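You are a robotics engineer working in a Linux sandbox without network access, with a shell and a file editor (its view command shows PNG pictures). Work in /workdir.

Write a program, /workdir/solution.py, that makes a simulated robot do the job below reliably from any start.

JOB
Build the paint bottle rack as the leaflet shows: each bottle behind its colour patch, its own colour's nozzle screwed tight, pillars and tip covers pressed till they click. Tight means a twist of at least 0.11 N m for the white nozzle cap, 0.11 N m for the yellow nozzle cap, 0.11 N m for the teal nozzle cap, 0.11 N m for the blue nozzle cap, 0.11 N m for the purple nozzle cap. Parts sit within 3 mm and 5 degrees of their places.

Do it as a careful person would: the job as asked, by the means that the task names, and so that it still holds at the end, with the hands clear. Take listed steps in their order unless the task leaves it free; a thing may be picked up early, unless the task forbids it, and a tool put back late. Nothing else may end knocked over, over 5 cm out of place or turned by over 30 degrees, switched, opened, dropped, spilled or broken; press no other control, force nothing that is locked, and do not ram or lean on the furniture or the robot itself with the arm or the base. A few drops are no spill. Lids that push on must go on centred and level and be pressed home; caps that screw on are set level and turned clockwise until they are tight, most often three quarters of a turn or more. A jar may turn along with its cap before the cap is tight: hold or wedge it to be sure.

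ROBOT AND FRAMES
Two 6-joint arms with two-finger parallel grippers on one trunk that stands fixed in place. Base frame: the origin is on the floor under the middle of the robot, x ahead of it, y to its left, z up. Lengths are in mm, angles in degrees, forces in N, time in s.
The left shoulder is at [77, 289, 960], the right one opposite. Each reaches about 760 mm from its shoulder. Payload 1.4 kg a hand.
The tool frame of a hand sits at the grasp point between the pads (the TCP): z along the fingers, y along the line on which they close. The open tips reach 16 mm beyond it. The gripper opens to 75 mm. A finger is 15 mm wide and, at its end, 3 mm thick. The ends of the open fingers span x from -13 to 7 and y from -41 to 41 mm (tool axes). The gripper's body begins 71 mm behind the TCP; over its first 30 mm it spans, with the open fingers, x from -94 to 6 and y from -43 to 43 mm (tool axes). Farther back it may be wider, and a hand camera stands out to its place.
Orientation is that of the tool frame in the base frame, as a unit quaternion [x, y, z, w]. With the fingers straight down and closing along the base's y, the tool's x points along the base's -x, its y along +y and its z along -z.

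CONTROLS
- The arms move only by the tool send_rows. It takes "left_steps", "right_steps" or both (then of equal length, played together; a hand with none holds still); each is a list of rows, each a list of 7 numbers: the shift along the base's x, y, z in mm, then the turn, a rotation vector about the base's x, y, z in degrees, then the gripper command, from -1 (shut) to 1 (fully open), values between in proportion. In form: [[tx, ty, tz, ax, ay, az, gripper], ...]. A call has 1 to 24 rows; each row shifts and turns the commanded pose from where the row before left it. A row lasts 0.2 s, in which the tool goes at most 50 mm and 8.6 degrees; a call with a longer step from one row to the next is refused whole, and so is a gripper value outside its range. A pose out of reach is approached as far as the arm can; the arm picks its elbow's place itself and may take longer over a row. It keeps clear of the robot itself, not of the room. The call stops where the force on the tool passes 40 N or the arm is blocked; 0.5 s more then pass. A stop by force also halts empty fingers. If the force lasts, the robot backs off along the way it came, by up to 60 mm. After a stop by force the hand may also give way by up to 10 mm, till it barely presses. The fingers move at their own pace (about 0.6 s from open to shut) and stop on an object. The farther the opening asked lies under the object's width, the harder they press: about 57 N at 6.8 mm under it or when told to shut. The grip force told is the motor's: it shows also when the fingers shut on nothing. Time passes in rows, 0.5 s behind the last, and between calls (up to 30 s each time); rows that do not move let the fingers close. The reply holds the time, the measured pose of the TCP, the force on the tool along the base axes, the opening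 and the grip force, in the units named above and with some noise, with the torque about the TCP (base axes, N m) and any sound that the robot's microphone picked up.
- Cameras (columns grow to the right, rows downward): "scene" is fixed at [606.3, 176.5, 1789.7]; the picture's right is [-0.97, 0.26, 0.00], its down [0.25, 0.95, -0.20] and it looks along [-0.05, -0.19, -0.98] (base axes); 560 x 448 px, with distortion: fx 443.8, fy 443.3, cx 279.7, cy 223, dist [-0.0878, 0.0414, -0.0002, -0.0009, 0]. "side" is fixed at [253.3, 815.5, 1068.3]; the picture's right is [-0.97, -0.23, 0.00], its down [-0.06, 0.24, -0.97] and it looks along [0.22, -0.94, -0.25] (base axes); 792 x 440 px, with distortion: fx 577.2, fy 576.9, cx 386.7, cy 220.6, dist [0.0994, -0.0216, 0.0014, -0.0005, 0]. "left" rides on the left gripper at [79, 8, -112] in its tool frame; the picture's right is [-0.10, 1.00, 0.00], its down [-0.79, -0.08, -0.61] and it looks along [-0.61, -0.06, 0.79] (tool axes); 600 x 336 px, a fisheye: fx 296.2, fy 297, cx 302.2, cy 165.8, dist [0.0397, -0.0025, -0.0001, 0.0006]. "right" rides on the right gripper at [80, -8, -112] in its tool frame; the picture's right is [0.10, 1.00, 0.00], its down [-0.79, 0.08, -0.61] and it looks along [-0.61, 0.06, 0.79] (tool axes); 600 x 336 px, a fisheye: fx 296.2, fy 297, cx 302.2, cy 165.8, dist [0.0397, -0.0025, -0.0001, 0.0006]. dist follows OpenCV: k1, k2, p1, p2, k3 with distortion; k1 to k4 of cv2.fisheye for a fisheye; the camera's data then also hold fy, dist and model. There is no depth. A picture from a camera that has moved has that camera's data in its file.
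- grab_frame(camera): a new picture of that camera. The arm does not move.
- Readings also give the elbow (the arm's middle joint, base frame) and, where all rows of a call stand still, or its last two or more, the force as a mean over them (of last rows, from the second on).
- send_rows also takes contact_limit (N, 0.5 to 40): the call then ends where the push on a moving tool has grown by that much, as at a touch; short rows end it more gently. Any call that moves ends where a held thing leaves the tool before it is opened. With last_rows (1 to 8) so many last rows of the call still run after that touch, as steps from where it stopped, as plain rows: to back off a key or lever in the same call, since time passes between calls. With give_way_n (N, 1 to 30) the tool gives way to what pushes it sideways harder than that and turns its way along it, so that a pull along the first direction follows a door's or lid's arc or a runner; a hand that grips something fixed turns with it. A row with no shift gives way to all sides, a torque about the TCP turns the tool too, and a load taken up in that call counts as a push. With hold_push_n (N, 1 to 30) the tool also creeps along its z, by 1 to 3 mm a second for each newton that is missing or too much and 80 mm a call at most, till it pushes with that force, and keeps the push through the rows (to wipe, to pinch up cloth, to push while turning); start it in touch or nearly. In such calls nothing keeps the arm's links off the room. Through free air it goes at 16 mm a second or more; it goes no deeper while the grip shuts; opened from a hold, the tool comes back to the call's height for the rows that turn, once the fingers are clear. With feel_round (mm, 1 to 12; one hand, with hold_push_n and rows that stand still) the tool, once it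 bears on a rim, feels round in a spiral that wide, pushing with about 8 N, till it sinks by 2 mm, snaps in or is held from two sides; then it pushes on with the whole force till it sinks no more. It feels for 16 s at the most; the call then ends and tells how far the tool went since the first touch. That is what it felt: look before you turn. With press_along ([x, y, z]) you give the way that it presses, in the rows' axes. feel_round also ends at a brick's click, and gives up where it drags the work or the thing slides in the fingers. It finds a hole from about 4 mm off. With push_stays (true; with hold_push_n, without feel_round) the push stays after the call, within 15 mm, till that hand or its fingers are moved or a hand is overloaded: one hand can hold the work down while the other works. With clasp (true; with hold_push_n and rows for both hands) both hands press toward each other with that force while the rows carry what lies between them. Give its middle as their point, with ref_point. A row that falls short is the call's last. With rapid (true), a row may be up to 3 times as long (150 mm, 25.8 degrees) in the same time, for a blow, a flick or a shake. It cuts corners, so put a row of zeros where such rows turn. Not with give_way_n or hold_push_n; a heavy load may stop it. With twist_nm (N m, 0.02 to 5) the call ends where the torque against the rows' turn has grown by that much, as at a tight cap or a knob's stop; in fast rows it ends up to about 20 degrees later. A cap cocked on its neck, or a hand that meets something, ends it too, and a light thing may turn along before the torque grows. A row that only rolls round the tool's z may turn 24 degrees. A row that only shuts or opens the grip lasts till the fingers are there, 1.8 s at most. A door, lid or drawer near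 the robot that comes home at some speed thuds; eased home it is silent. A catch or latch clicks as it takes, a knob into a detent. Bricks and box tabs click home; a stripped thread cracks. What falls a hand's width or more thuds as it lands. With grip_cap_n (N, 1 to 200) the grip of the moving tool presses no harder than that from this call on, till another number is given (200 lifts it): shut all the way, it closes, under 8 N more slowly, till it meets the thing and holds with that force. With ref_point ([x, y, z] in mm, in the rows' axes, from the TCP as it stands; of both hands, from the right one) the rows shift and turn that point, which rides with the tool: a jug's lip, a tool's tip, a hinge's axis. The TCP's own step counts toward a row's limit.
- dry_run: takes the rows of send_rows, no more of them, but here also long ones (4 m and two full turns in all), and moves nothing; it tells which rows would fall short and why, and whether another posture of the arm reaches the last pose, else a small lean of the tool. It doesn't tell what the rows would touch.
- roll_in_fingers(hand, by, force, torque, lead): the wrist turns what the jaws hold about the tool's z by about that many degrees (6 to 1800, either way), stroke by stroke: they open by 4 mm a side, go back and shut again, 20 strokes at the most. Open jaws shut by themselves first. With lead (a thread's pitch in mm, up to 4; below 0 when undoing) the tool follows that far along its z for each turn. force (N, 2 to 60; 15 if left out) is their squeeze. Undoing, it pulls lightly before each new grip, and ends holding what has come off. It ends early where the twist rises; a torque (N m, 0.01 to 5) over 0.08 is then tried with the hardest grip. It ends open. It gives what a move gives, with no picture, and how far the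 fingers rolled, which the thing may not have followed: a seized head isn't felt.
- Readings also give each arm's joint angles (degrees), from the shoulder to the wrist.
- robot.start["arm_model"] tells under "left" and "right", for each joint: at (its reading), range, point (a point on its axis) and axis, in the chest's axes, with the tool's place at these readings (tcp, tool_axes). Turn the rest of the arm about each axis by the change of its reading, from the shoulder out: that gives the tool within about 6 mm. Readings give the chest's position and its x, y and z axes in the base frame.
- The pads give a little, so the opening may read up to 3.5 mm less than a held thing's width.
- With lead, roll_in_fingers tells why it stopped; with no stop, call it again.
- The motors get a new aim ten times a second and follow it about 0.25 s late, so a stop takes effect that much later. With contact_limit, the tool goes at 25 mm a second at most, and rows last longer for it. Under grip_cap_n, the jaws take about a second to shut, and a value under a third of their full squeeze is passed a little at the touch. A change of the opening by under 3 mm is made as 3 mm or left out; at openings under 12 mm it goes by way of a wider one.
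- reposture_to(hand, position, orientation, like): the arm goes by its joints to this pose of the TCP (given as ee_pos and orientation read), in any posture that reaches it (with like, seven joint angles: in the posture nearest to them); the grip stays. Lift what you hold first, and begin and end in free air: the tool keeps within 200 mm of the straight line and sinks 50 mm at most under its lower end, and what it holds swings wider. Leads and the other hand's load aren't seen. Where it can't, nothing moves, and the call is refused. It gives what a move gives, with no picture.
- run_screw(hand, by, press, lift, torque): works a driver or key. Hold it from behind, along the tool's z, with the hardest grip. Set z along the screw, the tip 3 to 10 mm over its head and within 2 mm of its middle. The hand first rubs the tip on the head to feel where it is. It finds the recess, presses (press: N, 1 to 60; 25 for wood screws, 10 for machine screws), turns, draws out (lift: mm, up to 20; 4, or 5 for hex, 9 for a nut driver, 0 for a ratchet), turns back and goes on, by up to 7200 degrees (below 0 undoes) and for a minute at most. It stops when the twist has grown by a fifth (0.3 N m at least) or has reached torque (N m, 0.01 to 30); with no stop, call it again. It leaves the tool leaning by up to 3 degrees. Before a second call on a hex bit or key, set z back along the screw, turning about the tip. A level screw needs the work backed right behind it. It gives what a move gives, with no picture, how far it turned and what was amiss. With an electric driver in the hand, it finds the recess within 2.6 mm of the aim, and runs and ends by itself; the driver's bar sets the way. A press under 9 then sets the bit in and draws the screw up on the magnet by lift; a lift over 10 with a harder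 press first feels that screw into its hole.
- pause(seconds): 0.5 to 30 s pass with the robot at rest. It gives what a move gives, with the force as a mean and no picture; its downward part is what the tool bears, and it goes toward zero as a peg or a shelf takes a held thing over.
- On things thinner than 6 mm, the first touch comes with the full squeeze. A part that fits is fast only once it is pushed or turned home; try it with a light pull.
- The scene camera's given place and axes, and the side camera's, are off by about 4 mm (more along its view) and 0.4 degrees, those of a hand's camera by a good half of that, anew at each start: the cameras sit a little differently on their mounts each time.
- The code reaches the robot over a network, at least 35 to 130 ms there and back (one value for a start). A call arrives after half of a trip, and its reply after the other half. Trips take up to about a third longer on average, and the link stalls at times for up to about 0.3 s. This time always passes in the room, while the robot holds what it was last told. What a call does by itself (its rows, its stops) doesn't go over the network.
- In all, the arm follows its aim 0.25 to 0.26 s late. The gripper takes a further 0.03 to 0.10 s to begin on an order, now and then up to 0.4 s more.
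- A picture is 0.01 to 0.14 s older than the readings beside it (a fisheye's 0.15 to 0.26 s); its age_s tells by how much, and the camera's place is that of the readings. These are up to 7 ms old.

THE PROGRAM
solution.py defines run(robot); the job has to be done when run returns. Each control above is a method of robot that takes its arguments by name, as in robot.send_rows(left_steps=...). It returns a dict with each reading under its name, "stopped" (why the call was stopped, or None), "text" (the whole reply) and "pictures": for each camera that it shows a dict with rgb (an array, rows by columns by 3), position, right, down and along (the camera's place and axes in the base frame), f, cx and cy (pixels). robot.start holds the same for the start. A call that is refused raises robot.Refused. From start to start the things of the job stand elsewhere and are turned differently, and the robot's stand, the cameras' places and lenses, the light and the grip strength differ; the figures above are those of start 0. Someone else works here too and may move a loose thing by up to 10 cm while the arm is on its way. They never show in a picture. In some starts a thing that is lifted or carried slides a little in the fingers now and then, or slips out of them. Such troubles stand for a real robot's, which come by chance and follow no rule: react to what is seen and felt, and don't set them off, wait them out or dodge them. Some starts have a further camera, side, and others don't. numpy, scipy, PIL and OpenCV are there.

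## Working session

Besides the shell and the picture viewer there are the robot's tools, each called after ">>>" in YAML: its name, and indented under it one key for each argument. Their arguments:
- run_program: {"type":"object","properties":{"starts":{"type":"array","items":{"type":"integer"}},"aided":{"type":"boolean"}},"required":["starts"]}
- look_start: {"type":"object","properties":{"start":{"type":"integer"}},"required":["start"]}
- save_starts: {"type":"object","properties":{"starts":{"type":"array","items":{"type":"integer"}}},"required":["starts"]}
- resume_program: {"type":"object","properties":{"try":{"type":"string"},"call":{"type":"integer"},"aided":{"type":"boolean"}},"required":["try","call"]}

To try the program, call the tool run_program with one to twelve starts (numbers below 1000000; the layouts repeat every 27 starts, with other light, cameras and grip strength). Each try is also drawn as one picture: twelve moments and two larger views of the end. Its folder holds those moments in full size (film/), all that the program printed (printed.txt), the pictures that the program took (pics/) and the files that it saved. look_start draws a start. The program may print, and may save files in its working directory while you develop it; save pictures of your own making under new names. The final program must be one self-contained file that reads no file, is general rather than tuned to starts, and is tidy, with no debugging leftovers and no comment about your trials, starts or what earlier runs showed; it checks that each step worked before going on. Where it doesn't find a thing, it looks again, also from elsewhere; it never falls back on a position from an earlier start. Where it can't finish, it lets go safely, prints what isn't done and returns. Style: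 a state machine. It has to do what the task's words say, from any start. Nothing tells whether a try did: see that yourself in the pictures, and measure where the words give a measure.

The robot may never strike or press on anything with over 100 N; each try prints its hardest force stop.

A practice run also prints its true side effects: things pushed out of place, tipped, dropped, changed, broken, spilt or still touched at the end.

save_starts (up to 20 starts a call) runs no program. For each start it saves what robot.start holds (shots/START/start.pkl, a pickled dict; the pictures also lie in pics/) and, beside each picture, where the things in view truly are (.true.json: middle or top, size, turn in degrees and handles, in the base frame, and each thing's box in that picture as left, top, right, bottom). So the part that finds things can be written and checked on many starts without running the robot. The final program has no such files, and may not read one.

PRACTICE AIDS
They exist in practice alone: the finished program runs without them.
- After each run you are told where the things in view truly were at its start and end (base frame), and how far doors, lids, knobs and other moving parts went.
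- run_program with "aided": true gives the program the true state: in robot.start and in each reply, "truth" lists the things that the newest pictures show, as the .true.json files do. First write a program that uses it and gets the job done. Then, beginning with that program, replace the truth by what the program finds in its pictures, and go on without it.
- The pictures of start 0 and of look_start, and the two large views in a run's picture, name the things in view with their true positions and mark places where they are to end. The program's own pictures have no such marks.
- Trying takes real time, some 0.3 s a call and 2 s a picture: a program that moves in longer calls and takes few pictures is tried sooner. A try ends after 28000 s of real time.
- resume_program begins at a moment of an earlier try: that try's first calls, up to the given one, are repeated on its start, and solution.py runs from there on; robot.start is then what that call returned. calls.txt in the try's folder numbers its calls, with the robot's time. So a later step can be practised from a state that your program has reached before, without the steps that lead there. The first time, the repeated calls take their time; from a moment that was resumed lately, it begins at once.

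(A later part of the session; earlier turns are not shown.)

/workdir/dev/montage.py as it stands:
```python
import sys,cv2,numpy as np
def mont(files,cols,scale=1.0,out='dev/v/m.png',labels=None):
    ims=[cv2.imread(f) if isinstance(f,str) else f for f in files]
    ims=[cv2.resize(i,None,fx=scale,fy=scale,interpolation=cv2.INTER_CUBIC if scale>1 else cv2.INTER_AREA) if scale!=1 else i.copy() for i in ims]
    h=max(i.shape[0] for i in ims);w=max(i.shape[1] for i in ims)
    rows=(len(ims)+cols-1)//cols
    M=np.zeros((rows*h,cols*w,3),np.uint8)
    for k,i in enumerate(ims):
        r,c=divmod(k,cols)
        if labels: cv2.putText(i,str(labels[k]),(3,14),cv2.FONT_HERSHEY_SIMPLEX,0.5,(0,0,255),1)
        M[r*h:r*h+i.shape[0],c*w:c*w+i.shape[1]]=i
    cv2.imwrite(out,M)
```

```bash
cd /workdir; python3 -c "
import json,glob,pickle
for s in [0,27,54,1,28,1000]:
    T={}
    for f in glob.glob(f'shots/{s}/pics/*.true.json'):
        for t in json.load(open(f))['things']:
            T[(t['name'],tuple(t['centre']))]=t
    L=list(T.values())
    d=pickle.load(open(f'shots/{s}/start.pkl','rb'))
    f=lambda n:[(int(t['centre'][0]),int(t['centre'][1]),int(t['yaw']),t['tilt']) for t in L if n in t['name']]
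    print(s,'deck',f('deck')[0][:3],'pil',[(a,b,'U' if d==0 else c) for a,b,c,d in f('pillar')],'cap',[(a,b,'U' if d==0 else c) for a,b,c,d in f('nozzle')],d['left_ee_pos'],{c:(p['position'].tolist(),p['f'],p['rgb'].shape) for c,p in d['pictures'].items()})
"
```

```text
0 deck (399, -4, -87) pil [(499, 143, 'U'), (470, 59, 'U'), (483, -65, 173), (480, -162, -154)] cap [(371, -273, -102), (777, -221, -168), (695, -210, 81)] [316.8, 97.7, 976.2] {'scene': ([606.3, 176.5, 1789.7], 443.8, (448, 560, 3)), 'right': ([164.9, -487.7, 1109.9], 296.2, (336, 600, 3)), 'left': ([236.7, 108.5, 1088.1], 296.2, (336, 600, 3)), 'side': ([253.3, 815.5, 1068.3], 577.2, (440, 792, 3))}
27 deck (399, -4, -87) pil [(499, 143, 'U'), (470, 59, 'U'), (483, -65, 173), (480, -162, -154)] cap [(371, -273, -102), (777, -222, -168), (695, -210, 81)] [261.7, 74.4, 1014.5] {'scene': ([488.3, -241.6, 1814.8], 473.1, (448, 560, 3)), 'right': ([165.9, -490.9, 1095.9], 296.2, (336, 600, 3)), 'left': ([181.8, 84.0, 1126.4], 296.2, (336, 600, 3)), 'side': ([-68.5, -808.6, 1045.3], 577.2, (440, 792, 3))}
54 deck (399, -4, -87) pil [(499, 143, 'U'), (470, 59, 'U'), (483, -65, 173), (480, -162, -154)] cap [(371, -273, -102), (777, -222, -168), (695, -210, 81)] [351.3, 497.7, 945.3] {'scene': ([589.4, 90.2, 1823.1], 456.6, (448, 560, 3)), 'right': ([268.3, -196.0, 1053.4], 296.2, (336, 600, 3)), 'left': ([271.0, 502.5, 1057.0], 296.2, (336, 600, 3)), 'side': ([12.9, -717.8, 1048.1], 577.2, (440, 792, 3))}
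1 deck (279, -17, -91) pil [(367, 177, -175), (366, 118, 33), (373, -25, 20), (384, -114, 105)] cap [(549, -288, -132), (491, -161, -90), (717, -187, 9)] [318.4, 93.9, 941.7] {'scene': ([733.1, -670.8, 1342.0], 442.0, (448, 560, 3)), 'right': ([234.1, -116.2, 1054.0], 296.2, (336, 600, 3)), 'left': ([238.7, 104.2, 1054.0], 296.2, (336, 600, 3)), 'side': ([14.7, -753.2, 1125.3], 577.2, (440, 792, 3))}
28 deck (279, -17, -91) pil [(367, 177, -175), (367, 118, 33), (373, -25, 20), (384, -114, 105)] cap [(549, -288, -132), (491, -161, -90), (717, -188, 9)] [315.2, 104.3, 941.3] {'scene': ([603.6, -771.5, 1390.6], 473.4, (448, 560, 3)), 'right': ([181.6, -474.9, 1093.3], 296.2, (336, 600, 3)), 'left': ([235.8, 114.6, 1053.6], 296.2, (336, 600, 3)), 'side': ([60.0, 800.6, 1143.8], 556.8, (440, 792, 3))}
1000 deck (279, -17, -91) pil [(367, 177, -175), (366, 118, 33), (373, -25, 20), (384, -114, 105)] cap [(549, -288, -132), (491, -161, -90), (717, -187, 9)] [314.8, 105.7, 941.7] {'scene': ([583.8, 102.6, 1796.8], 460.5, (448, 560, 3)), 'right': ([227.0, -142.3, 1121.3], 296.2, (336, 600, 3)), 'left': ([235.6, 115.7, 1053.9], 296.2, (336, 600, 3)), 'side': ([51.4, -752.1, 1180.9], 577.2, (440, 792, 3))}
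```

```bash
cd /workdir; cat > dev/kin.py <<'E'
import numpy as np, time, pickle, cv2
from scipy.spatial.transform import Rotation
SIDE={'left':1.0,'right':-1.0}
LIM=np.array([[-148,173],[-88,118],[2,175],[-88,88],[2,178],[-118,118]],float)
R0=np.array([[0,0,1],[0,1,0],[-1,0,0]],float)
def rx(a):
    c,s=np.cos(np.radians(a)),np.sin(np.radians(a));return np.array([[1,0,0],[0,c,-s],[0,s,c]])
def ry(a):
    c,s=np.cos(np.radians(a)),np.sin(np.radians(a));return np.array([[c,0,s],[0,1,0],[-s,0,c]])
def rz(a):
    c,s=np.cos(np.radians(a)),np.sin(np.radians(a));return np.array([[c,-s,0],[s,c,0],[0,0,1]])
def fk(hand,q,frames=False):
    s=SIDE[hand]
    R1=rz(-s*q[0]);p0=np.array([60,300*s,960.]);p1=p0+R1@[20,0,0]
    R2=R1@ry(q[1]);p2=p1+R2@[0,0,264]
    R3=R2@ry(q[2]-90);p3=p2+R3@[245,0,60]
    R4=R3@ry(q[3]);p4=p3+R4@[74,0,0]
    R5=R4@rz(s*(q[4]-90));R6=R5@rx(-s*q[5])
    p=p4+R6@[166.3,0,-44]
    if frames: return [(p0,R1),(p1,R2),(p2,R3),(p3,R4),(p4,R5),(p4,R6)],p,R6@R0
    return p,R6@R0
def ik(hand,p,R):
    s=SIDE[hand]
    W=np.asarray(p,float)-44*R[:,0]-166.3*R[:,2]-[60,300*s,960]
    phi=np.degrees(np.arctan2(W[1],W[0]))
    Rl=rz(-phi)@R;z=Rl[:,2]
    de=np.degrees(np.arcsin(np.clip(z[1],-1,1)));psi=np.degrees(np.arctan2(-z[2],z[0]))
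    if psi<-90: psi+=360
    M=(ry(psi)@rz(de)).T@Rl@R0.T
    rho=np.degrees(np.arctan2(M[2,1],M[1,1]))
    r=np.hypot(W[0],W[1])-20-74*np.cos(np.radians(psi));h=W[2]+74*np.sin(np.radians(psi))
    L=np.hypot(r,h);a=264;b=np.hypot(245,60)
    c=(L*L-a*a-b*b)/(2*a*b)
    if abs(c)>1: return None
    e=np.degrees(np.arccos(c))
    q2=np.degrees(np.arctan2(r,h)-np.arctan2(b*np.sin(np.radians(e)),a+b*c))
    q4=e+np.degrees(np.arctan2(60,245))
    return np.array([-s*phi,q2,q4,psi-q2-q4+90,90+s*de,-s*rho])
def margin(q):
    if q is None: return -99
    return min((q-LIM[:,0]).min(),(LIM[:,1]-q).min(),q[2]-13.76)
def tool(az,tilt,roll=0):
    """fingers lean by tilt from straight down toward azimuth az"""
    return rz(az)@ry(90-tilt)@rx(roll)@R0
def quat(q): return Rotation.from_quat(q).as_matrix()
def q6(r,hand):
    q=r[hand+'_joint angles'];return np.array([q[0],q[1],q[3],q[4],q[5],q[6]])
E
cat > solution.py <<'E'
import sys,os,time,pickle
print(os.getcwd(),os.listdir('.'),sys.version)
sys.path.insert(0,'/workdir/dev')
E
cat dev/kin.py >> solution.py
cat >> solution.py <<'E'
LOG=[]
class Arm:
    def __init__(s,robot,hand):
        s.robot=robot;s.hand=hand;r=robot.start
        s.p=np.array(r[hand+'_ee_pos']);s.R=quat(r[hand+'_orientation']);s.g=1
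    def go(s,p,R,g=None,**kw):
        if g is not None: s.g=g
        p=np.array(p,float)
        assert margin(ik(s.hand,p,R))>0,(p,ik(s.hand,p,R))
        d=p-s.p;w=Rotation.from_matrix(R@s.R.T).as_rotvec(degrees=True)
        n=int(max(np.linalg.norm(d)/35,np.linalg.norm(w)/7))+1
        rows=[list(d/n)+list(w/n)+[s.g]]*n+[[0]*6+[s.g]]*2
        t=time.time()
        for i in range(0,len(rows),24):
            r=s.robot.send_rows(**{s.hand+'_steps':rows[i:i+24]},**kw)
        s.p=p;s.R=R
        m=np.array(r[s.hand+'_ee_pos']);e=Rotation.from_matrix(quat(r[s.hand+'_orientation'])@R.T).as_rotvec(degrees=True)
        print('go',s.hand,p,'err',(m-p).round(1),e.round(1),'dq',(q6(r,s.hand)-ik(s.hand,p,R)).round(2),'F',r[s.hand+'_wrist_force'],r[s.hand+'_moment'],r['stopped'],list(r.get('pictures',{})),'%.2f'%(time.time()-t),r['time_s'])
        return r
    def snap(s,cam=None):
        t=time.time()
        r=s.robot.grab_frame(camera=cam or s.hand);LOG.append(r)
        print('snap',list(r['pictures']),'%.2f'%(time.time()-t),r['time_s'])
        return r
def run(robot):
    print([a for a in dir(robot) if not a.startswith('_')])
    L=Arm(robot,'left');Rr=Arm(robot,'right')
    r=L.go([400,60,950],tool(-20,0));print(r['text']);print(r.keys())
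    r=L.snap();print(r['text']);print(r.keys())
    L.go([470,60,900],tool(-20,-10));L.snap()
    L.go([600,100,900],tool(0,45));L.snap()
    L.go([630,60,900],tool(-10,45));L.snap()
    L.go([630,-30,900],tool(-20,45));L.snap()
    L.go([630,-30,850],tool(-20,45));L.snap()
    L.go([630,60,850],tool(-10,45));L.snap()
    L.go([520,160,880],tool(-20,10));L.snap()
    L.go([400,300,980],tool(0,0));L.snap()
    Rr.go([420,-250,900],tool(0,0));Rr.snap()
    Rr.go([500,-160,820],tool(0,0));Rr.snap()
    Rr.go([480,-260,780],tool(0,0));Rr.snap()
    Rr.go([560,-160,800],tool(0,20));Rr.snap()
    Rr.go([560,-160,790],tool(0,45));Rr.snap()
    Rr.go([400,-100,800],tool(0,-10));Rr.snap()
    Rr.snap('scene')
    pickle.dump(LOG,open('log.pkl','wb'))
E
python3 -c "
import sys;sys.path.insert(0,'dev')
from kin import *
for h,p,R in [('left',[400,60,950],tool(-20,0)),('left',[470,60,900],tool(-20,-10)),('left',[600,100,900],tool(0,45)),('left',[630,-30,900],tool(-20,45)),('left',[630,-30,850],tool(-20,45)),('left',[520,160,880],tool(-20,10)),('left',[400,300,980],tool(0,0)),('right',[500,-160,820],tool(0,0)),('right',[560,-160,800],tool(0,20)),('right',[400,-100,800],tool(0,-10))]:
    q=ik(h,p,R);print(q, q is not None and fk(h,q)[0])
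print(fk('left',[33.8, 19.5,  82.5, 77.4, 89.4, 32.8]))
"
```

```text
[33.77505868 46.40403675 46.32799417 87.26796909 90.         13.77505868] [400.  60. 950.]
None False
[ 23.7971947   42.59735598  72.83721649  22.10755573 106.57785422
  17.31903964] [600. 100. 900.]
None False
[31.57872422 71.07677301 31.33233069 33.17985738 98.15933078  8.24334805] [630. -30. 850.]
[17.01713758 52.78261717 49.92985781 67.30080065 89.48225828 -2.93762603] [520. 160. 880.]
[-0.         25.26647781 73.59187321 81.14164898 90.         -0.        ] [400. 300. 980.]
[16.13284053 61.84875555 47.43011301 70.72113144 90.         16.13284053] [ 500. -160.  820.]
[16.11804915 55.36344193 64.24380494 41.11989997 95.44848283 15.19226621] [ 560. -160.  800.]
[25.88222045 53.7637803  70.13347769 65.11703677 85.65273218 25.53937391] [ 400. -100.  800.]
(array([316.48788796,  97.51920069, 976.19242385]), array([[-0.99984224,  0.01752805,  0.00287601],
       [ 0.0174845 ,  0.9997416 , -0.01452698],
       [-0.00312989, -0.0144744 , -0.99989034]]))
```

```bash
cd /workdir; sed -i 's/L.go(\[470,60,900\],tool(-20,-10))/L.go([430,60,880],tool(-20,-8))/; s/L.go(\[630,60,900\],tool(-10,45))/L.go([620,60,900],tool(-10,45))/; s/L.go(\[630,-30,900\],tool(-20,45))/L.go([600,-30,900],tool(-25,45))/' solution.py; python3 -c "
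import sys;sys.path.insert(0,'dev')
from kin import *
for h,p,R in [('left',[430,60,880],tool(-20,-8)),('left',[620,60,900],tool(-10,45)),('left',[600,-30,900],tool(-25,45))]:
    q=ik(h,p,R);print(q)
"
```

```text
None
[ 25.35222413  50.33706897  59.46135384  26.24228981 100.78989196
  10.98648076]
[32.44398055 57.5010425  46.39412882 31.34729323 95.25626309  5.27852232]
```

>>> run_program:
  starts: [0]
  aided: true

```text
start 0: the program crashed; ended at 2 s after 2 calls; force stops 0; side effects: none; picture: runs/005_start0/film.png
truly, at the start (base frame, mm): rack deck middle [399.0, -4.0, 738.0], turned -87.0 degrees; white square bottle middle [388.0, 232.0, 774.0], turned -173.0 degrees; yellow square bottle middle [498.0, 247.0, 774.0], turned -83.0 degrees; teal square bottle middle [382.0, 304.0, 774.0], turned -69.0 degrees; blue square bottle middle [617.0, 241.0, 774.0], turned -90.0 degrees; purple square bottle middle [456.0, 319.0, 774.0], turned -175.0 degrees; rack pillar middle [499.0, 143.0, 747.0], turned -108.0 degrees; rack pillar middle [470.0, 59.0, 747.0], turned -108.0 degrees; rack pillar middle [483.0, -65.0, 729.0], turned 173.0 degrees; rack pillar middle [480.0, -162.0, 729.0], turned -154.0 degrees; white nozzle cap middle [371.0, -273.0, 735.0], turned -102.0 degrees; white tip cover middle [638.0, -320.0, 729.0], turned -123.0 degrees; yellow nozzle cap middle [777.0, -221.0, 735.0], turned -168.0 degrees; yellow tip cover middle [648.0, -258.0, 729.0], turned -108.0 degrees; teal nozzle cap middle [695.0, -210.0, 735.0], turned 81.0 degrees; teal tip cover middle [467.0, -232.0, 729.0], turned -112.0 degrees
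truly, at the end (base frame, mm): rack deck middle [399.0, -4.0, 738.0], turned -87.0 degrees; white square bottle middle [388.0, 232.0, 774.0], turned -173.0 degrees; yellow square bottle middle [498.0, 247.0, 774.0], turned -83.0 degrees; teal square bottle middle [382.0, 304.0, 774.0], turned -69.0 degrees; blue square bottle middle [617.0, 241.0, 774.0], turned -90.0 degrees; purple square bottle middle [456.0, 319.0, 774.0], turned -175.0 degrees; rack pillar middle [499.0, 143.0, 747.0], turned -108.0 degrees; rack pillar middle [470.0, 59.0, 747.0], turned -108.0 degrees; rack pillar middle [483.0, -65.0, 729.0], turned 173.0 degrees; rack pillar middle [480.0, -162.0, 729.0], turned -154.0 degrees; white nozzle cap middle [371.0, -273.0, 735.0], turned -102.0 degrees; white tip cover middle [638.0, -320.0, 729.0], turned -123.0 degrees; yellow nozzle cap middle [777.0, -221.0, 735.0], turned -168.0 degrees; yellow tip cover middle [648.0, -258.0, 729.0], turned -108.0 degrees; teal nozzle cap middle [695.0, -210.0, 735.0], turned 81.0 degrees; teal tip cover middle [467.0, -232.0, 729.0], turned -112.0 degrees
/workdir/runs/005_start0 ['.link', 'solution.py', 'printed.txt', 'pics'] 3.13.15 (main, Aug  5 2026, 12:25:43) [GCC 15.3.0]
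['Refused', 'start']
go left [400.  60. 950.] err [ 15.1 -11.7   0.2] [-3.5 -4.3  0.9] dq [-0.08 -1.4   1.67 -5.77 -0.5   0.82] F [-8.6, 5.1, -4.8] [-0.3, -0.42, 0.06] None [] 1.29 1.6
time_s: 1.6
left_ee_pos: [415.1, 48.3, 950.2]
left_orientation: [0.166, 0.985, -0.024, 0.042]
left_wrist_force: [-8.6, 5.1, -4.8]
left_mean force: [-7.23, 4.76, -4.34]
left_moment: [-0.3, -0.42, 0.06]
left_grip_width: 74.9
left_finger_force: 0.0
left_joint angles: [33.7, 45.0, 0.0, 48.0, 81.5, 89.5, 14.6]
left_elbow: [232.0, 185.1, 1147.1]
right_ee_pos: [244.6, -482.0, 996.6]
right_orientation: [0.006, 1.0, 0.0, -0.003]
right_wrist_force: [0.6, -0.4, -0.1]
right_mean force: [-0.28, 0.13, 0.16]
right_moment: [-0.02, 0.04, 0.01]
right_grip_width: 74.9
right_finger_force: 0.0
right_joint angles: [-38.5, 4.7, 0.0, 96.0, 79.5, 90.2, -37.8]
right_elbow: [93.1, -326.1, 1223.0]
left joints allow a turn about the tool's z of: [130.0, -100.0]
chest position: [0.1, 0.1, 960.1]
chest axes: [[1.0, 0.0, 0.0], [0.0, 1.0, 0.0], [0.0, 0.0, 1.0]]
dict_keys(['stopped', 'text', 'time_s', 'left_ee_pos', 'left_orientation', 'left_wrist_force', 'left_mean force', 'left_moment', 'left_grip_width', 'left_finger_force', 'left_joint angles', 'left_elbow', 'right_ee_pos', 'right_orientation', 'right_wrist_force', 'right_mean force', 'right_moment', 'right_grip_width', 'right_finger_force', 'right_joint angles', 'right_elbow', "left joints allow a turn about the tool's z of", 'chest position', 'chest axes', 'truth', 'pictures'])
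Traceback (most recent call last):
  File "solution.py", line 79, in run
    r=L.snap();print(r['text']);print(r.keys())
  File "solution.py", line 73, in snap
    print('snap',list(r['pictures']),'%.2f'%(time.time()-t),r['time_s'])
                                                            ~^^^^^^^^^^
KeyError: 'time_s'
```

```bash
cd /workdir; sed -i "s/L.go(\[430,60,880\],tool(-20,-8))/L.go([430,60,880],tool(-20,0))/; s/,'%.2f'%(time.time()-t),r\['time_s'\])\$/,'%.2f'%(time.time()-t),r.get('time_s'))/" solution.py
```

```text
(no output)
```

>>> run_program:
  starts: [0]
  aided: true

```text
start 0: the program ran to its end; ended at 29 s after 31 calls; force stops 0; side effects: none; picture: runs/006_start0/film.png
truly, at the start (base frame, mm): rack deck middle [399.0, -4.0, 738.0], turned -87.0 degrees; white square bottle middle [388.0, 232.0, 774.0], turned -173.0 degrees; yellow square bottle middle [498.0, 247.0, 774.0], turned -83.0 degrees; teal square bottle middle [382.0, 304.0, 774.0], turned -69.0 degrees; blue square bottle middle [617.0, 241.0, 774.0], turned -90.0 degrees; purple square bottle middle [456.0, 319.0, 774.0], turned -175.0 degrees; rack pillar middle [499.0, 143.0, 747.0], turned -108.0 degrees; rack pillar middle [470.0, 59.0, 747.0], turned -108.0 degrees; rack pillar middle [483.0, -65.0, 729.0], turned 173.0 degrees; rack pillar middle [480.0, -162.0, 729.0], turned -154.0 degrees; white nozzle cap middle [371.0, -273.0, 735.0], turned -102.0 degrees; white tip cover middle [638.0, -320.0, 729.0], turned -123.0 degrees; yellow nozzle cap middle [777.0, -221.0, 735.0], turned -168.0 degrees; yellow tip cover middle [648.0, -258.0, 729.0], turned -108.0 degrees; teal nozzle cap middle [695.0, -210.0, 735.0], turned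 81.0 degrees; teal tip cover middle [467.0, -232.0, 729.0], turned -112.0 degrees
truly, at the end (base frame, mm): rack deck middle [399.0, -4.0, 738.0], turned -87.0 degrees; white square bottle middle [388.0, 232.0, 774.0], turned -173.0 degrees; yellow square bottle middle [498.0, 247.0, 774.0], turned -83.0 degrees; teal square bottle middle [382.0, 304.0, 774.0], turned -69.0 degrees; blue square bottle middle [617.0, 241.0, 774.0], turned -90.0 degrees; purple square bottle middle [456.0, 319.0, 774.0], turned -175.0 degrees; rack pillar middle [499.0, 143.0, 747.0], turned -108.0 degrees; rack pillar middle [470.0, 59.0, 747.0], turned -108.0 degrees; rack pillar middle [483.0, -65.0, 729.0], turned 173.0 degrees; rack pillar middle [480.0, -162.0, 729.0], turned -154.0 degrees; white nozzle cap middle [371.0, -273.0, 735.0], turned -102.0 degrees; white tip cover middle [638.0, -320.0, 729.0], turned -123.0 degrees; yellow nozzle cap middle [777.0, -221.0, 735.0], turned -168.0 degrees; yellow tip cover middle [648.0, -258.0, 729.0], turned -108.0 degrees; teal nozzle cap middle [695.0, -210.0, 735.0], turned 81.0 degrees; teal tip cover middle [467.0, -232.0, 729.0], turned -112.0 degrees
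3.2
snap ['left'] 1.02 None
go left [600. 100. 900.] err [ -4.8  -3.2 -16.1] [ 0.6  2.2 -1.2] dq [ 0.3   1.6  -0.14  0.69 -0.88 -0.52] F [9.4, -4.5, 0.4] [0.04, 0.11, -0.11] None [] 1.78 5.8
snap ['left'] 1.02 None
go left [620.  60. 900.] err [1.3 1.2 7.8] [-0.5 -1.   0.9] dq [-0.05 -1.04  0.84 -0.84  0.61  0.61] F [-10.1, 4.9, -1.7] [-0.02, -0.08, 0.08] None [] 0.84 7.2
snap ['left'] 0.78 None
go left [600. -30. 900.] err [ 0.7 -0.7 11.6] [-0.8 -1.2  0.8] dq [ 0.16 -1.4   0.71 -0.65  0.64  0.62] F [-11.5, 7.4, -2.0] [-0.07, -0.06, 0.08] None [] 1.11 8.9
snap ['left'] 0.84 None
go left [630. -30. 850.] err [-0.9 -2.4  5.5] [-0.6 -0.6 -1.1] dq [ 0.02 -1.88  3.07 -1.98 -0.96 -0.74] F [-10.8, 5.7, -1.0] [-0.02, -0.04, -0.11] None [] 1.06 10.3
snap ['left'] 0.79 None
go left [630.  60. 850.] err [ -2.6  -0.3 -12.9] [ 0.6  1.6 -0.7] dq [ 0.01  1.62 -0.9   0.9  -0.47 -0.45] F [11.0, -5.1, -0.7] [0.07, 0.11, -0.08] None [] 1.06 11.9
snap ['left'] 1.00 None
go left [520. 160. 880.] err [-0.7  0.7 -1.7] [ 0.5 -0.1  0.7] dq [ 0.08 -0.18  0.67 -0.5   0.62  0.74] F [-2.1, 0.6, -0.6] [0.03, -0.05, 0.06] None [] 1.49 14.1
snap ['left'] 0.90 None
go left [400. 300. 980.] err [ 4.4  1.5 -1.9] [ 0.2 -0.3 -0.3] dq [-0.1   0.73 -0.69 -0.44  0.2  -0.5 ] F [4.4, -0.1, 0.9] [-0.01, -0.05, -0.07] None [] 1.47 16.4
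snap ['left'] 1.00 None
go right [ 420. -250.  900.] err [-6.5 -1.1  0.8] [0.3 0.2 0.5] dq [-0.16 -1.31  1.84 -0.33 -0.3  -0.56] F [-6.6, -1.7, -1.4] [0.03, 0.04, 0.04] None [] 1.94 19.2
snap ['right'] 0.93 None
go right [ 500. -160.  820.] err [1.2 1.  5. ] [ 0.6 -0.7  0.3] dq [-0.03 -1.05  0.67 -0.52 -0.4  -0.33] F [-8.8, -2.6, 0.0] [0.05, -0.03, 0.07] None [] 0.98 21.2
snap ['right'] 0.65 None
go right [ 480. -260.  780.] err [-4.1  1.  -8.7] [ 0.1  1.8 -0.8] dq [-0.03  1.77 -0.87  0.89 -0.2   0.87] F [7.9, 0.6, -2.8] [0.04, 0.05, -0.07] None [] 0.87 23.1
snap ['right'] 0.61 None
go right [ 560. -160.  800.] err [-4.6  2.1 -0.6] [0.3 1.1 0.9] dq [ 0.08  0.04 -0.14  1.08 -0.85 -0.39] F [-3.0, -1.0, 0.2] [0.03, 0.08, 0.07] None [] 0.93 24.9
snap ['right'] 0.83 None
go right [ 560. -160.  790.] err [ -3.   -0.2 -12.5] [ 0.4  1.9 -0.2] dq [-0.2   1.66 -0.93  1.12 -0.81  0.74] F [7.6, 1.4, -2.6] [0.05, 0.1, -0.02] None [] 0.94 26.7
snap ['right'] 0.67 None
go right [ 400. -100.  800.] err [ 1.1 -3.2  4.2] [-0.3 -1.3  0.3] dq [-0.08 -1.66  1.57 -1.02  0.85 -0.24] F [-7.0, -3.5, 1.6] [-0.03, -0.07, 0.05] None [] 1.18 29.3
snap ['right'] 0.62 None
snap ['scene'] 0.42 None
```

```bash
cd /workdir; ls runs/006_start0 runs/006_start0/pics | head -80; cat runs/006_start0/calls.txt | head -5; python3 -c "
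import sys,pickle; sys.path.insert(0,'dev')
from montage import *
L=pickle.load(open('runs/006_start0/log.pkl','rb'))
print(L[0].keys(),L[0]['text'], [t['name'] for t in L[3]['truth']], L[3]['truth'][0])
ims=[list(r['pictures'].values())[0]['rgb'][...,::-1].copy() for r in L]
mont(ims[:9],3,1,'dev/v/m1.png',list(range(9)))
mont(ims[9:15],3,1,'dev/v/m2.png',list(range(9,15)))
"
```

```text
runs/006_start0:
calls.txt
film
film.png
log.pkl
pics
printed.txt
solution.py

runs/006_start0/pics:
000_left.json
000_left.png
000_right.json
000_right.png
000_scene.json
000_scene.png
000_side.json
000_side.png
002_left.json
002_left.png
004_left.json
004_left.png
007_left.json
007_left.png
009_left.json
009_left.png
011_left.json
011_left.png
013_left.json
013_left.png
016_left.json
016_left.png
018_left.json
018_left.png
020_left.json
020_left.png
023_right.json
023_right.png
025_right.json
025_right.png
027_right.json
027_right.png
030_right.json
030_right.png
032_right.json
032_right.png
034_right.json
034_right.png
035_scene.json
035_scene.png
1 1.6 s send_rows
2 1.6 s grab_frame
3 3.2 s send_rows
4 3.2 s grab_frame
5 5.8 s send_rows
dict_keys(['stopped', 'text', 'taken', 'truth', 'pictures']) taken ['rack deck', 'white square bottle', 'yellow square bottle', 'teal square bottle', 'blue square bottle', 'purple square bottle', 'rack pillar', 'rack pillar', 'rack pillar', 'rack pillar', 'white nozzle cap', 'white tip cover', 'yellow nozzle cap', 'yellow tip cover', 'teal nozzle cap', 'teal tip cover'] {'name': 'rack deck', 'centre': [399.0, -4.0, 738.0], 'size': [348.0, 58.0, 8.0], 'yaw': -87.0, 'tilt': 0, 'foot_top_z': [734.0, 742.0]}
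```

View /workdir/dev/v/m1.png

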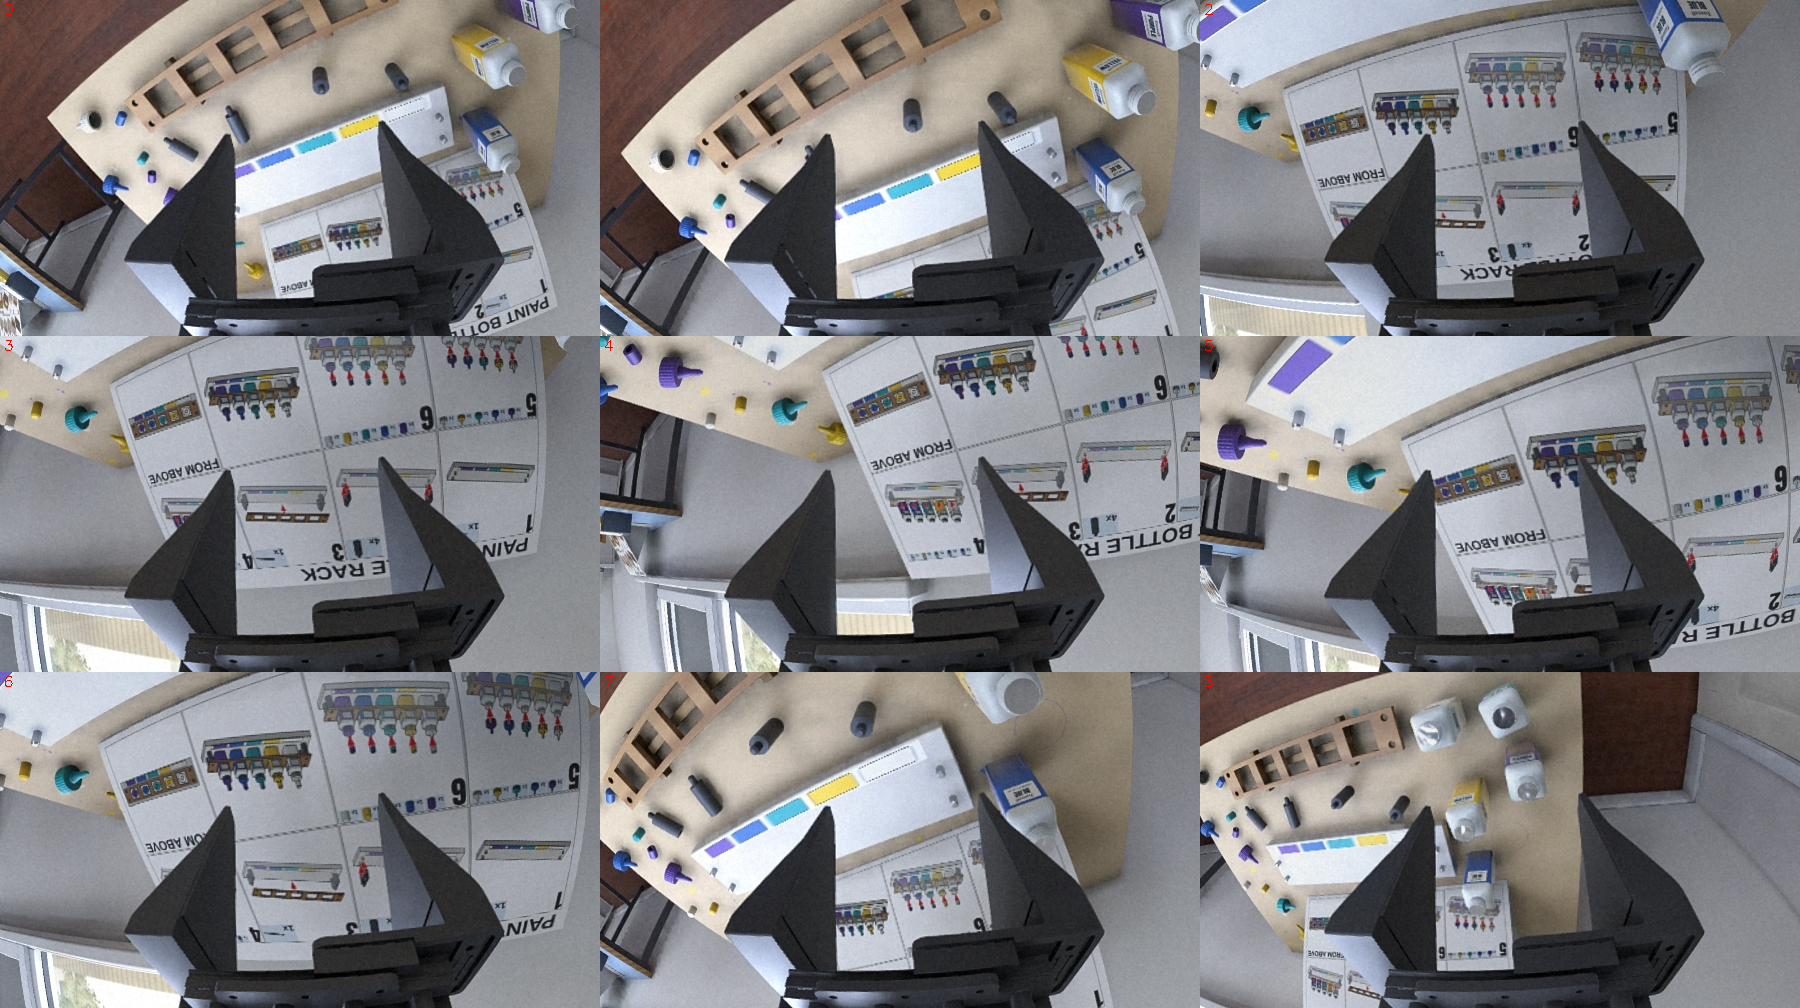

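View /workdir/dev/v/m2.png

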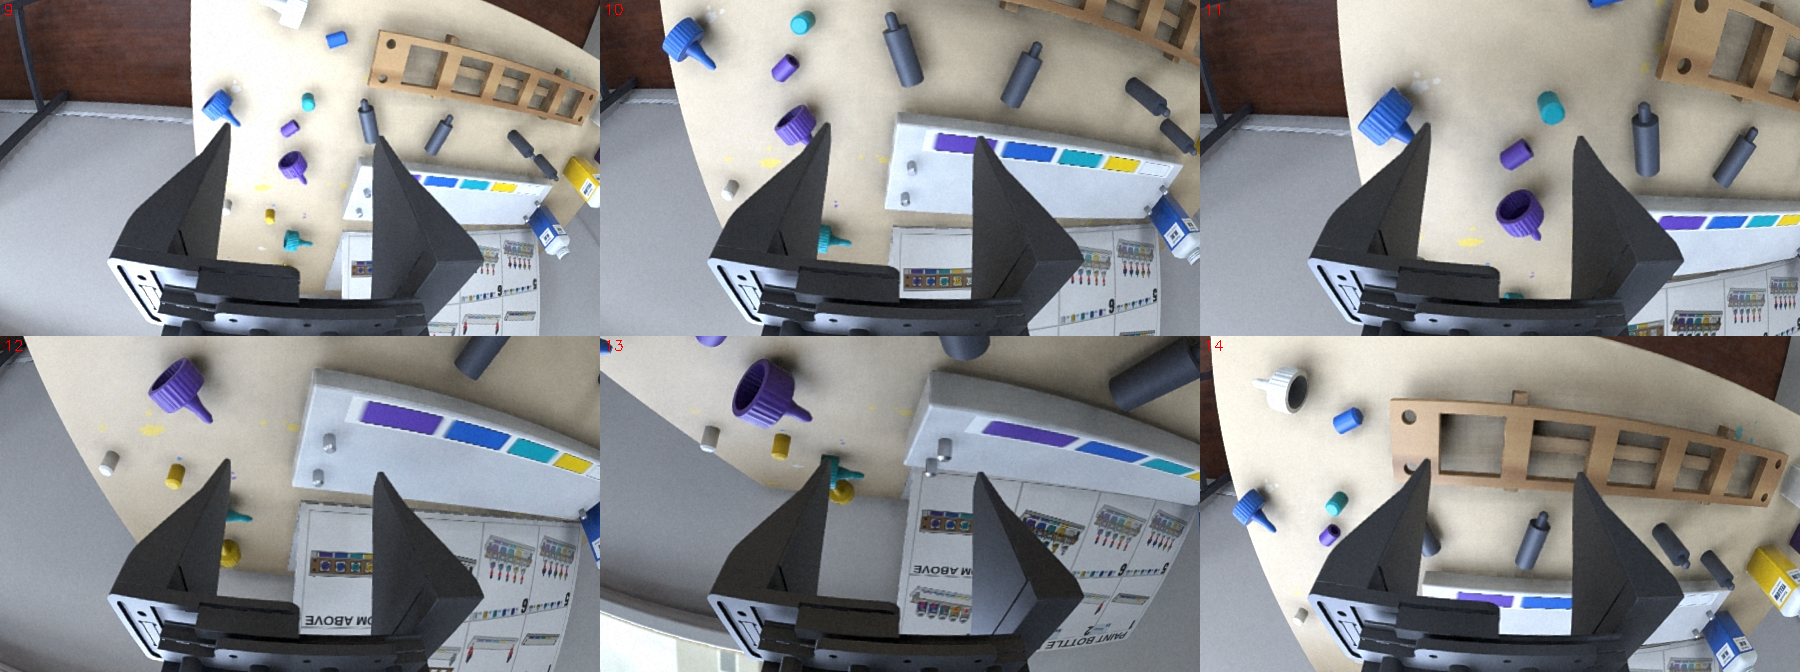

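```bash
cd /workdir; python3 -c "
import sys,pickle; sys.path.insert(0,'dev')
from montage import *
L=pickle.load(open('runs/006_start0/log.pkl','rb'))
ims=[list(r['pictures'].values())[0]['rgb'][...,::-1].copy() for r in L]
a=ims[6][0:290,90:600][::-1,::-1].copy(); b=ims[5][0:290,190:600][::-1,::-1].copy()
mont([a,b],1,2.6,'dev/v/m1.png')
print(L[14]['truth'][0])
"
```

```text
{'name': 'rack deck', 'centre': [399.0, -4.0, 738.0], 'size': [348.0, 58.0, 8.0], 'yaw': -87.0, 'tilt': 0, 'foot_top_z': [734.0, 742.0]}
```

View /workdir/dev/v/m1.png

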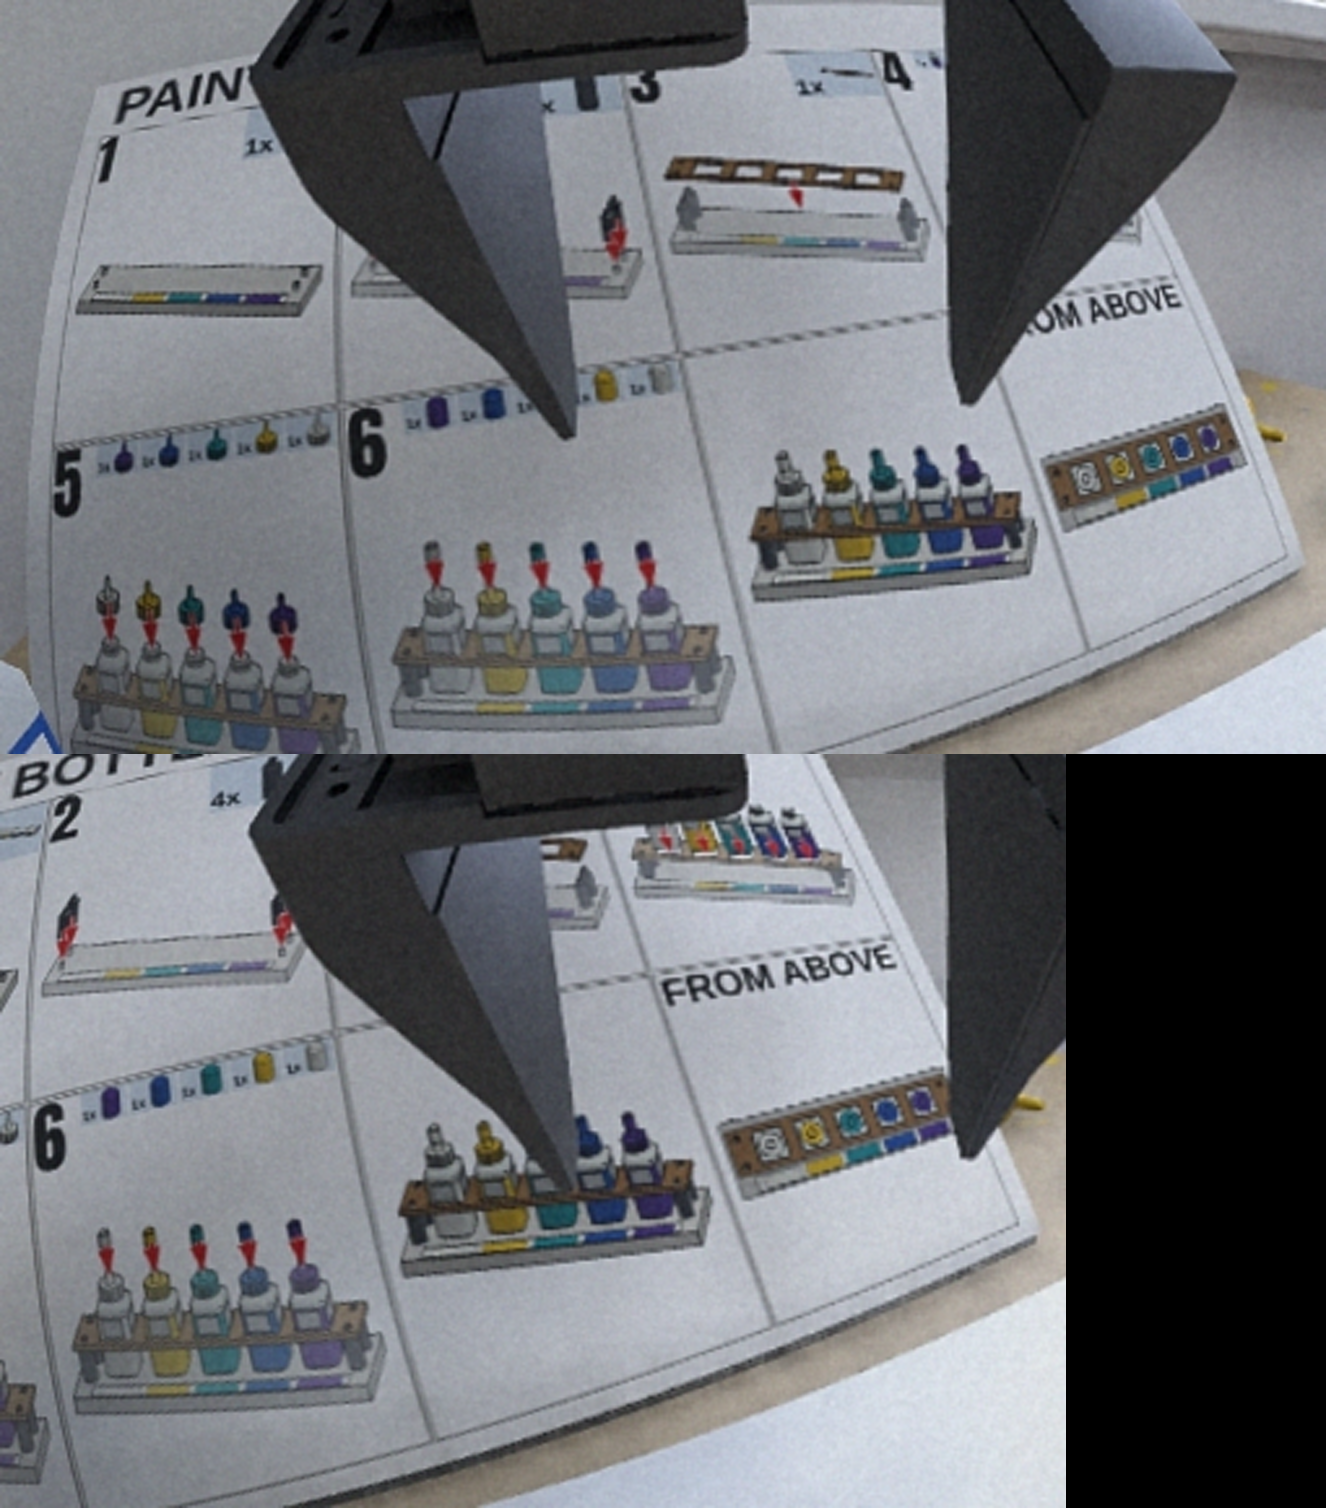

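```bash
cd /workdir; cat > dev/cam.py <<'E'
import numpy as np,cv2
from scipy.spatial.transform import Rotation
class Cam:
    def __init__(s,pic):
        s.rgb=pic['rgb'];s.p=np.array(pic['position'],float)
        R=np.array([pic['right'],pic['down'],pic['along']],float).T
        u,_,vt=np.linalg.svd(R);s.R=u@vt
        s.fx=pic['f'];s.fy=pic.get('fy',pic['f']);s.cx=pic['cx'];s.cy=pic['cy'];s.k=np.array(pic['dist'],float);s.fish=pic['model']=='fisheye'
    def pix(s,c):
        x,y,z=c[...,0],c[...,1],c[...,2];k=s.k
        if s.fish:
            r=np.hypot(x,y)+1e-9;t=np.arctan2(r,z);t2=t*t
            d=t*(1+t2*(k[0]+t2*(k[1]+t2*(k[2]+t2*k[3]))))/r
            return np.stack([s.fx*x*d+s.cx,s.fy*y*d+s.cy],-1)
        x=x/z;y=y/z;r2=x*x+y*y;d=1+r2*(k[0]+r2*(k[1]+r2*k[4]))
        return np.stack([s.fx*(x*d+2*k[2]*x*y+k[3]*(r2+2*x*x))+s.cx,s.fy*(y*d+k[2]*(r2+2*y*y)+2*k[3]*x*y)+s.cy],-1)
    def proj(s,P): return s.pix((np.asarray(P,float)-s.p)@s.R)
    def ray(s,uv):
        uv=np.asarray(uv,float);x=(uv[...,0]-s.cx)/s.fx;y=(uv[...,1]-s.cy)/s.fy;k=s.k
        if s.fish:
            d=np.hypot(x,y)+1e-9;t=d.copy()
            for _ in range(8):
                t2=t*t;t=d/(1+t2*(k[0]+t2*(k[1]+t2*(k[2]+t2*k[3]))))
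            c=np.stack([x/d*np.sin(t),y/d*np.sin(t),np.cos(t)],-1)
        else:
            a,b=x.copy(),y.copy()
            for _ in range(10):
                r2=a*a+b*b;d=1+r2*(k[0]+r2*(k[1]+r2*k[4]))
                a,b=(x-2*k[2]*a*b-k[3]*(r2+2*a*a))/d,(y-k[2]*(r2+2*b*b)-2*k[3]*a*b)/d
            c=np.stack([a,b,np.ones_like(a)],-1);c/=np.linalg.norm(c,axis=-1,keepdims=True)
        return c@s.R.T
    def onz(s,uv,z):
        d=s.ray(uv);return s.p+d*((z-s.p[2])/d[...,2])[...,None]
    def top(s,x0,x1,y0,y1,z,res):
        X,Y=np.meshgrid(np.arange(x1,x0,-res),np.arange(y1,y0,-res),indexing='ij')
        uv=s.proj(np.stack([X,Y,np.full_like(X,z,dtype=float)],-1)).astype(np.float32)
        return cv2.remap(s.rgb,uv[...,0],uv[...,1],cv2.INTER_CUBIC)
E
cat > dev/explore.py <<'E'
import sys,os,time,pickle
sys.path.insert(0,'/workdir/dev')
from kin import *
LOG=[]
class Arm:
    def __init__(s,robot,hand):
        s.robot=robot;s.hand=hand;r=robot.start;s.r=r
        s.p=np.array(r[hand+'_ee_pos']);s.R=quat(r[hand+'_orientation']);s.g=1
    def go(s,p,R=None,g=None,step=35,rot=7,still=2,quiet=False,**kw):
        if g is not None: s.g=g
        if R is None: R=s.R
        p=np.array(p,float)
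        if margin(ik(s.hand,p,R))<=0: print('UNREACH',p,ik(s.hand,p,R));return None
        d=p-s.p;w=Rotation.from_matrix(R@s.R.T).as_rotvec(degrees=True)
        n=int(max(np.linalg.norm(d)/step,np.linalg.norm(w)/rot))+1
        rows=[list(d/n)+list(w/n)+[s.g]]*n+[[0]*6+[s.g]]*still
        for i in range(0,len(rows),24):
            r=s.robot.send_rows(**{s.hand+'_steps':rows[i:i+24]},**kw)
            if r['stopped']: break
        s.p=p;s.R=R;s.r=r
        m=np.array(r[s.hand+'_ee_pos']);e=Rotation.from_matrix(quat(r[s.hand+'_orientation'])@R.T).as_rotvec(degrees=True)
        if not quiet or r['stopped']: print('go',s.hand,p.round(1),'err',(m-p).round(1),e.round(1),'dq',(q6(r,s.hand)-ik(s.hand,p,R)).round(1),'F',r[s.hand+'_wrist_force'],r[s.hand+'_moment'],r['stopped'],r['time_s'])
        return r
    def snap(s,cam=None):
        r=s.robot.grab_frame(camera=cam or s.hand);cam=cam or s.hand
        LOG.append(dict(hand=s.hand,cam=cam,pic=r['pictures'][cam],r={k:v for k,v in s.r.items() if k not in('pictures','text')},cmd=(s.p,s.R)))
        return r
def save(): pickle.dump(LOG,open('log.pkl','wb'))
E
cat > solution.py <<'E'
import sys
sys.path.insert(0,'/workdir/dev')
from explore import *
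def run(robot):
    rng=np.random.default_rng(1)
    T={t['name']:t for t in robot.start['truth']}
    dk=np.array(T['rack deck']['centre'])
    A={h:Arm(robot,h) for h in('left','right')}
    for h in A: A[h].go([300,420*SIDE[h],980],tool(0,20),quiet=True)
    A['left'].snap('scene')
    for h in A:
        a=A[h];n=0;s=SIDE[h]
        while n<45:
            tilt=rng.uniform(-15,50);az=rng.uniform(-70,70);roll=rng.uniform(-100,100) if tilt<30 else rng.uniform(-15,15)
            p=np.array([dk[0]+rng.uniform(-40,180),dk[1]+rng.uniform(-170,170),rng.uniform(835,930)])
            if p[1]-dk[1]>90: p[2]=max(p[2],890)
            R=tool(az,tilt,roll);q=ik(h,p,R)
            if margin(q)<9: continue
            c=p+R@[79,8*s,-112];al=R@[-.61,-.06*s,.79]
            look=np.array([dk[0]+140,dk[1],740])-c;look/=np.linalg.norm(look)
            if look@al<0.72 or (look@R)[0]<-.75: continue
            if (p+R@[-94,0,-71])[2]<870 or c[2]<880: continue
            a.go(a.p+[0,0,max(0,900-a.p[2])],quiet=True,still=0)
            mid=np.array([p[0],p[1],max(p[2],900)])
            if margin(ik(h,mid,R))>3: a.go(mid,R,quiet=True,still=0)
            a.go(p,R,quiet=True);a.snap();n+=1
        a.go(a.p+[0,0,max(0,900-a.p[2])],quiet=True,still=0)
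        a.go([300,420*s,980],tool(0,20),quiet=True)
    save()
E
```

```text
(no output)
```

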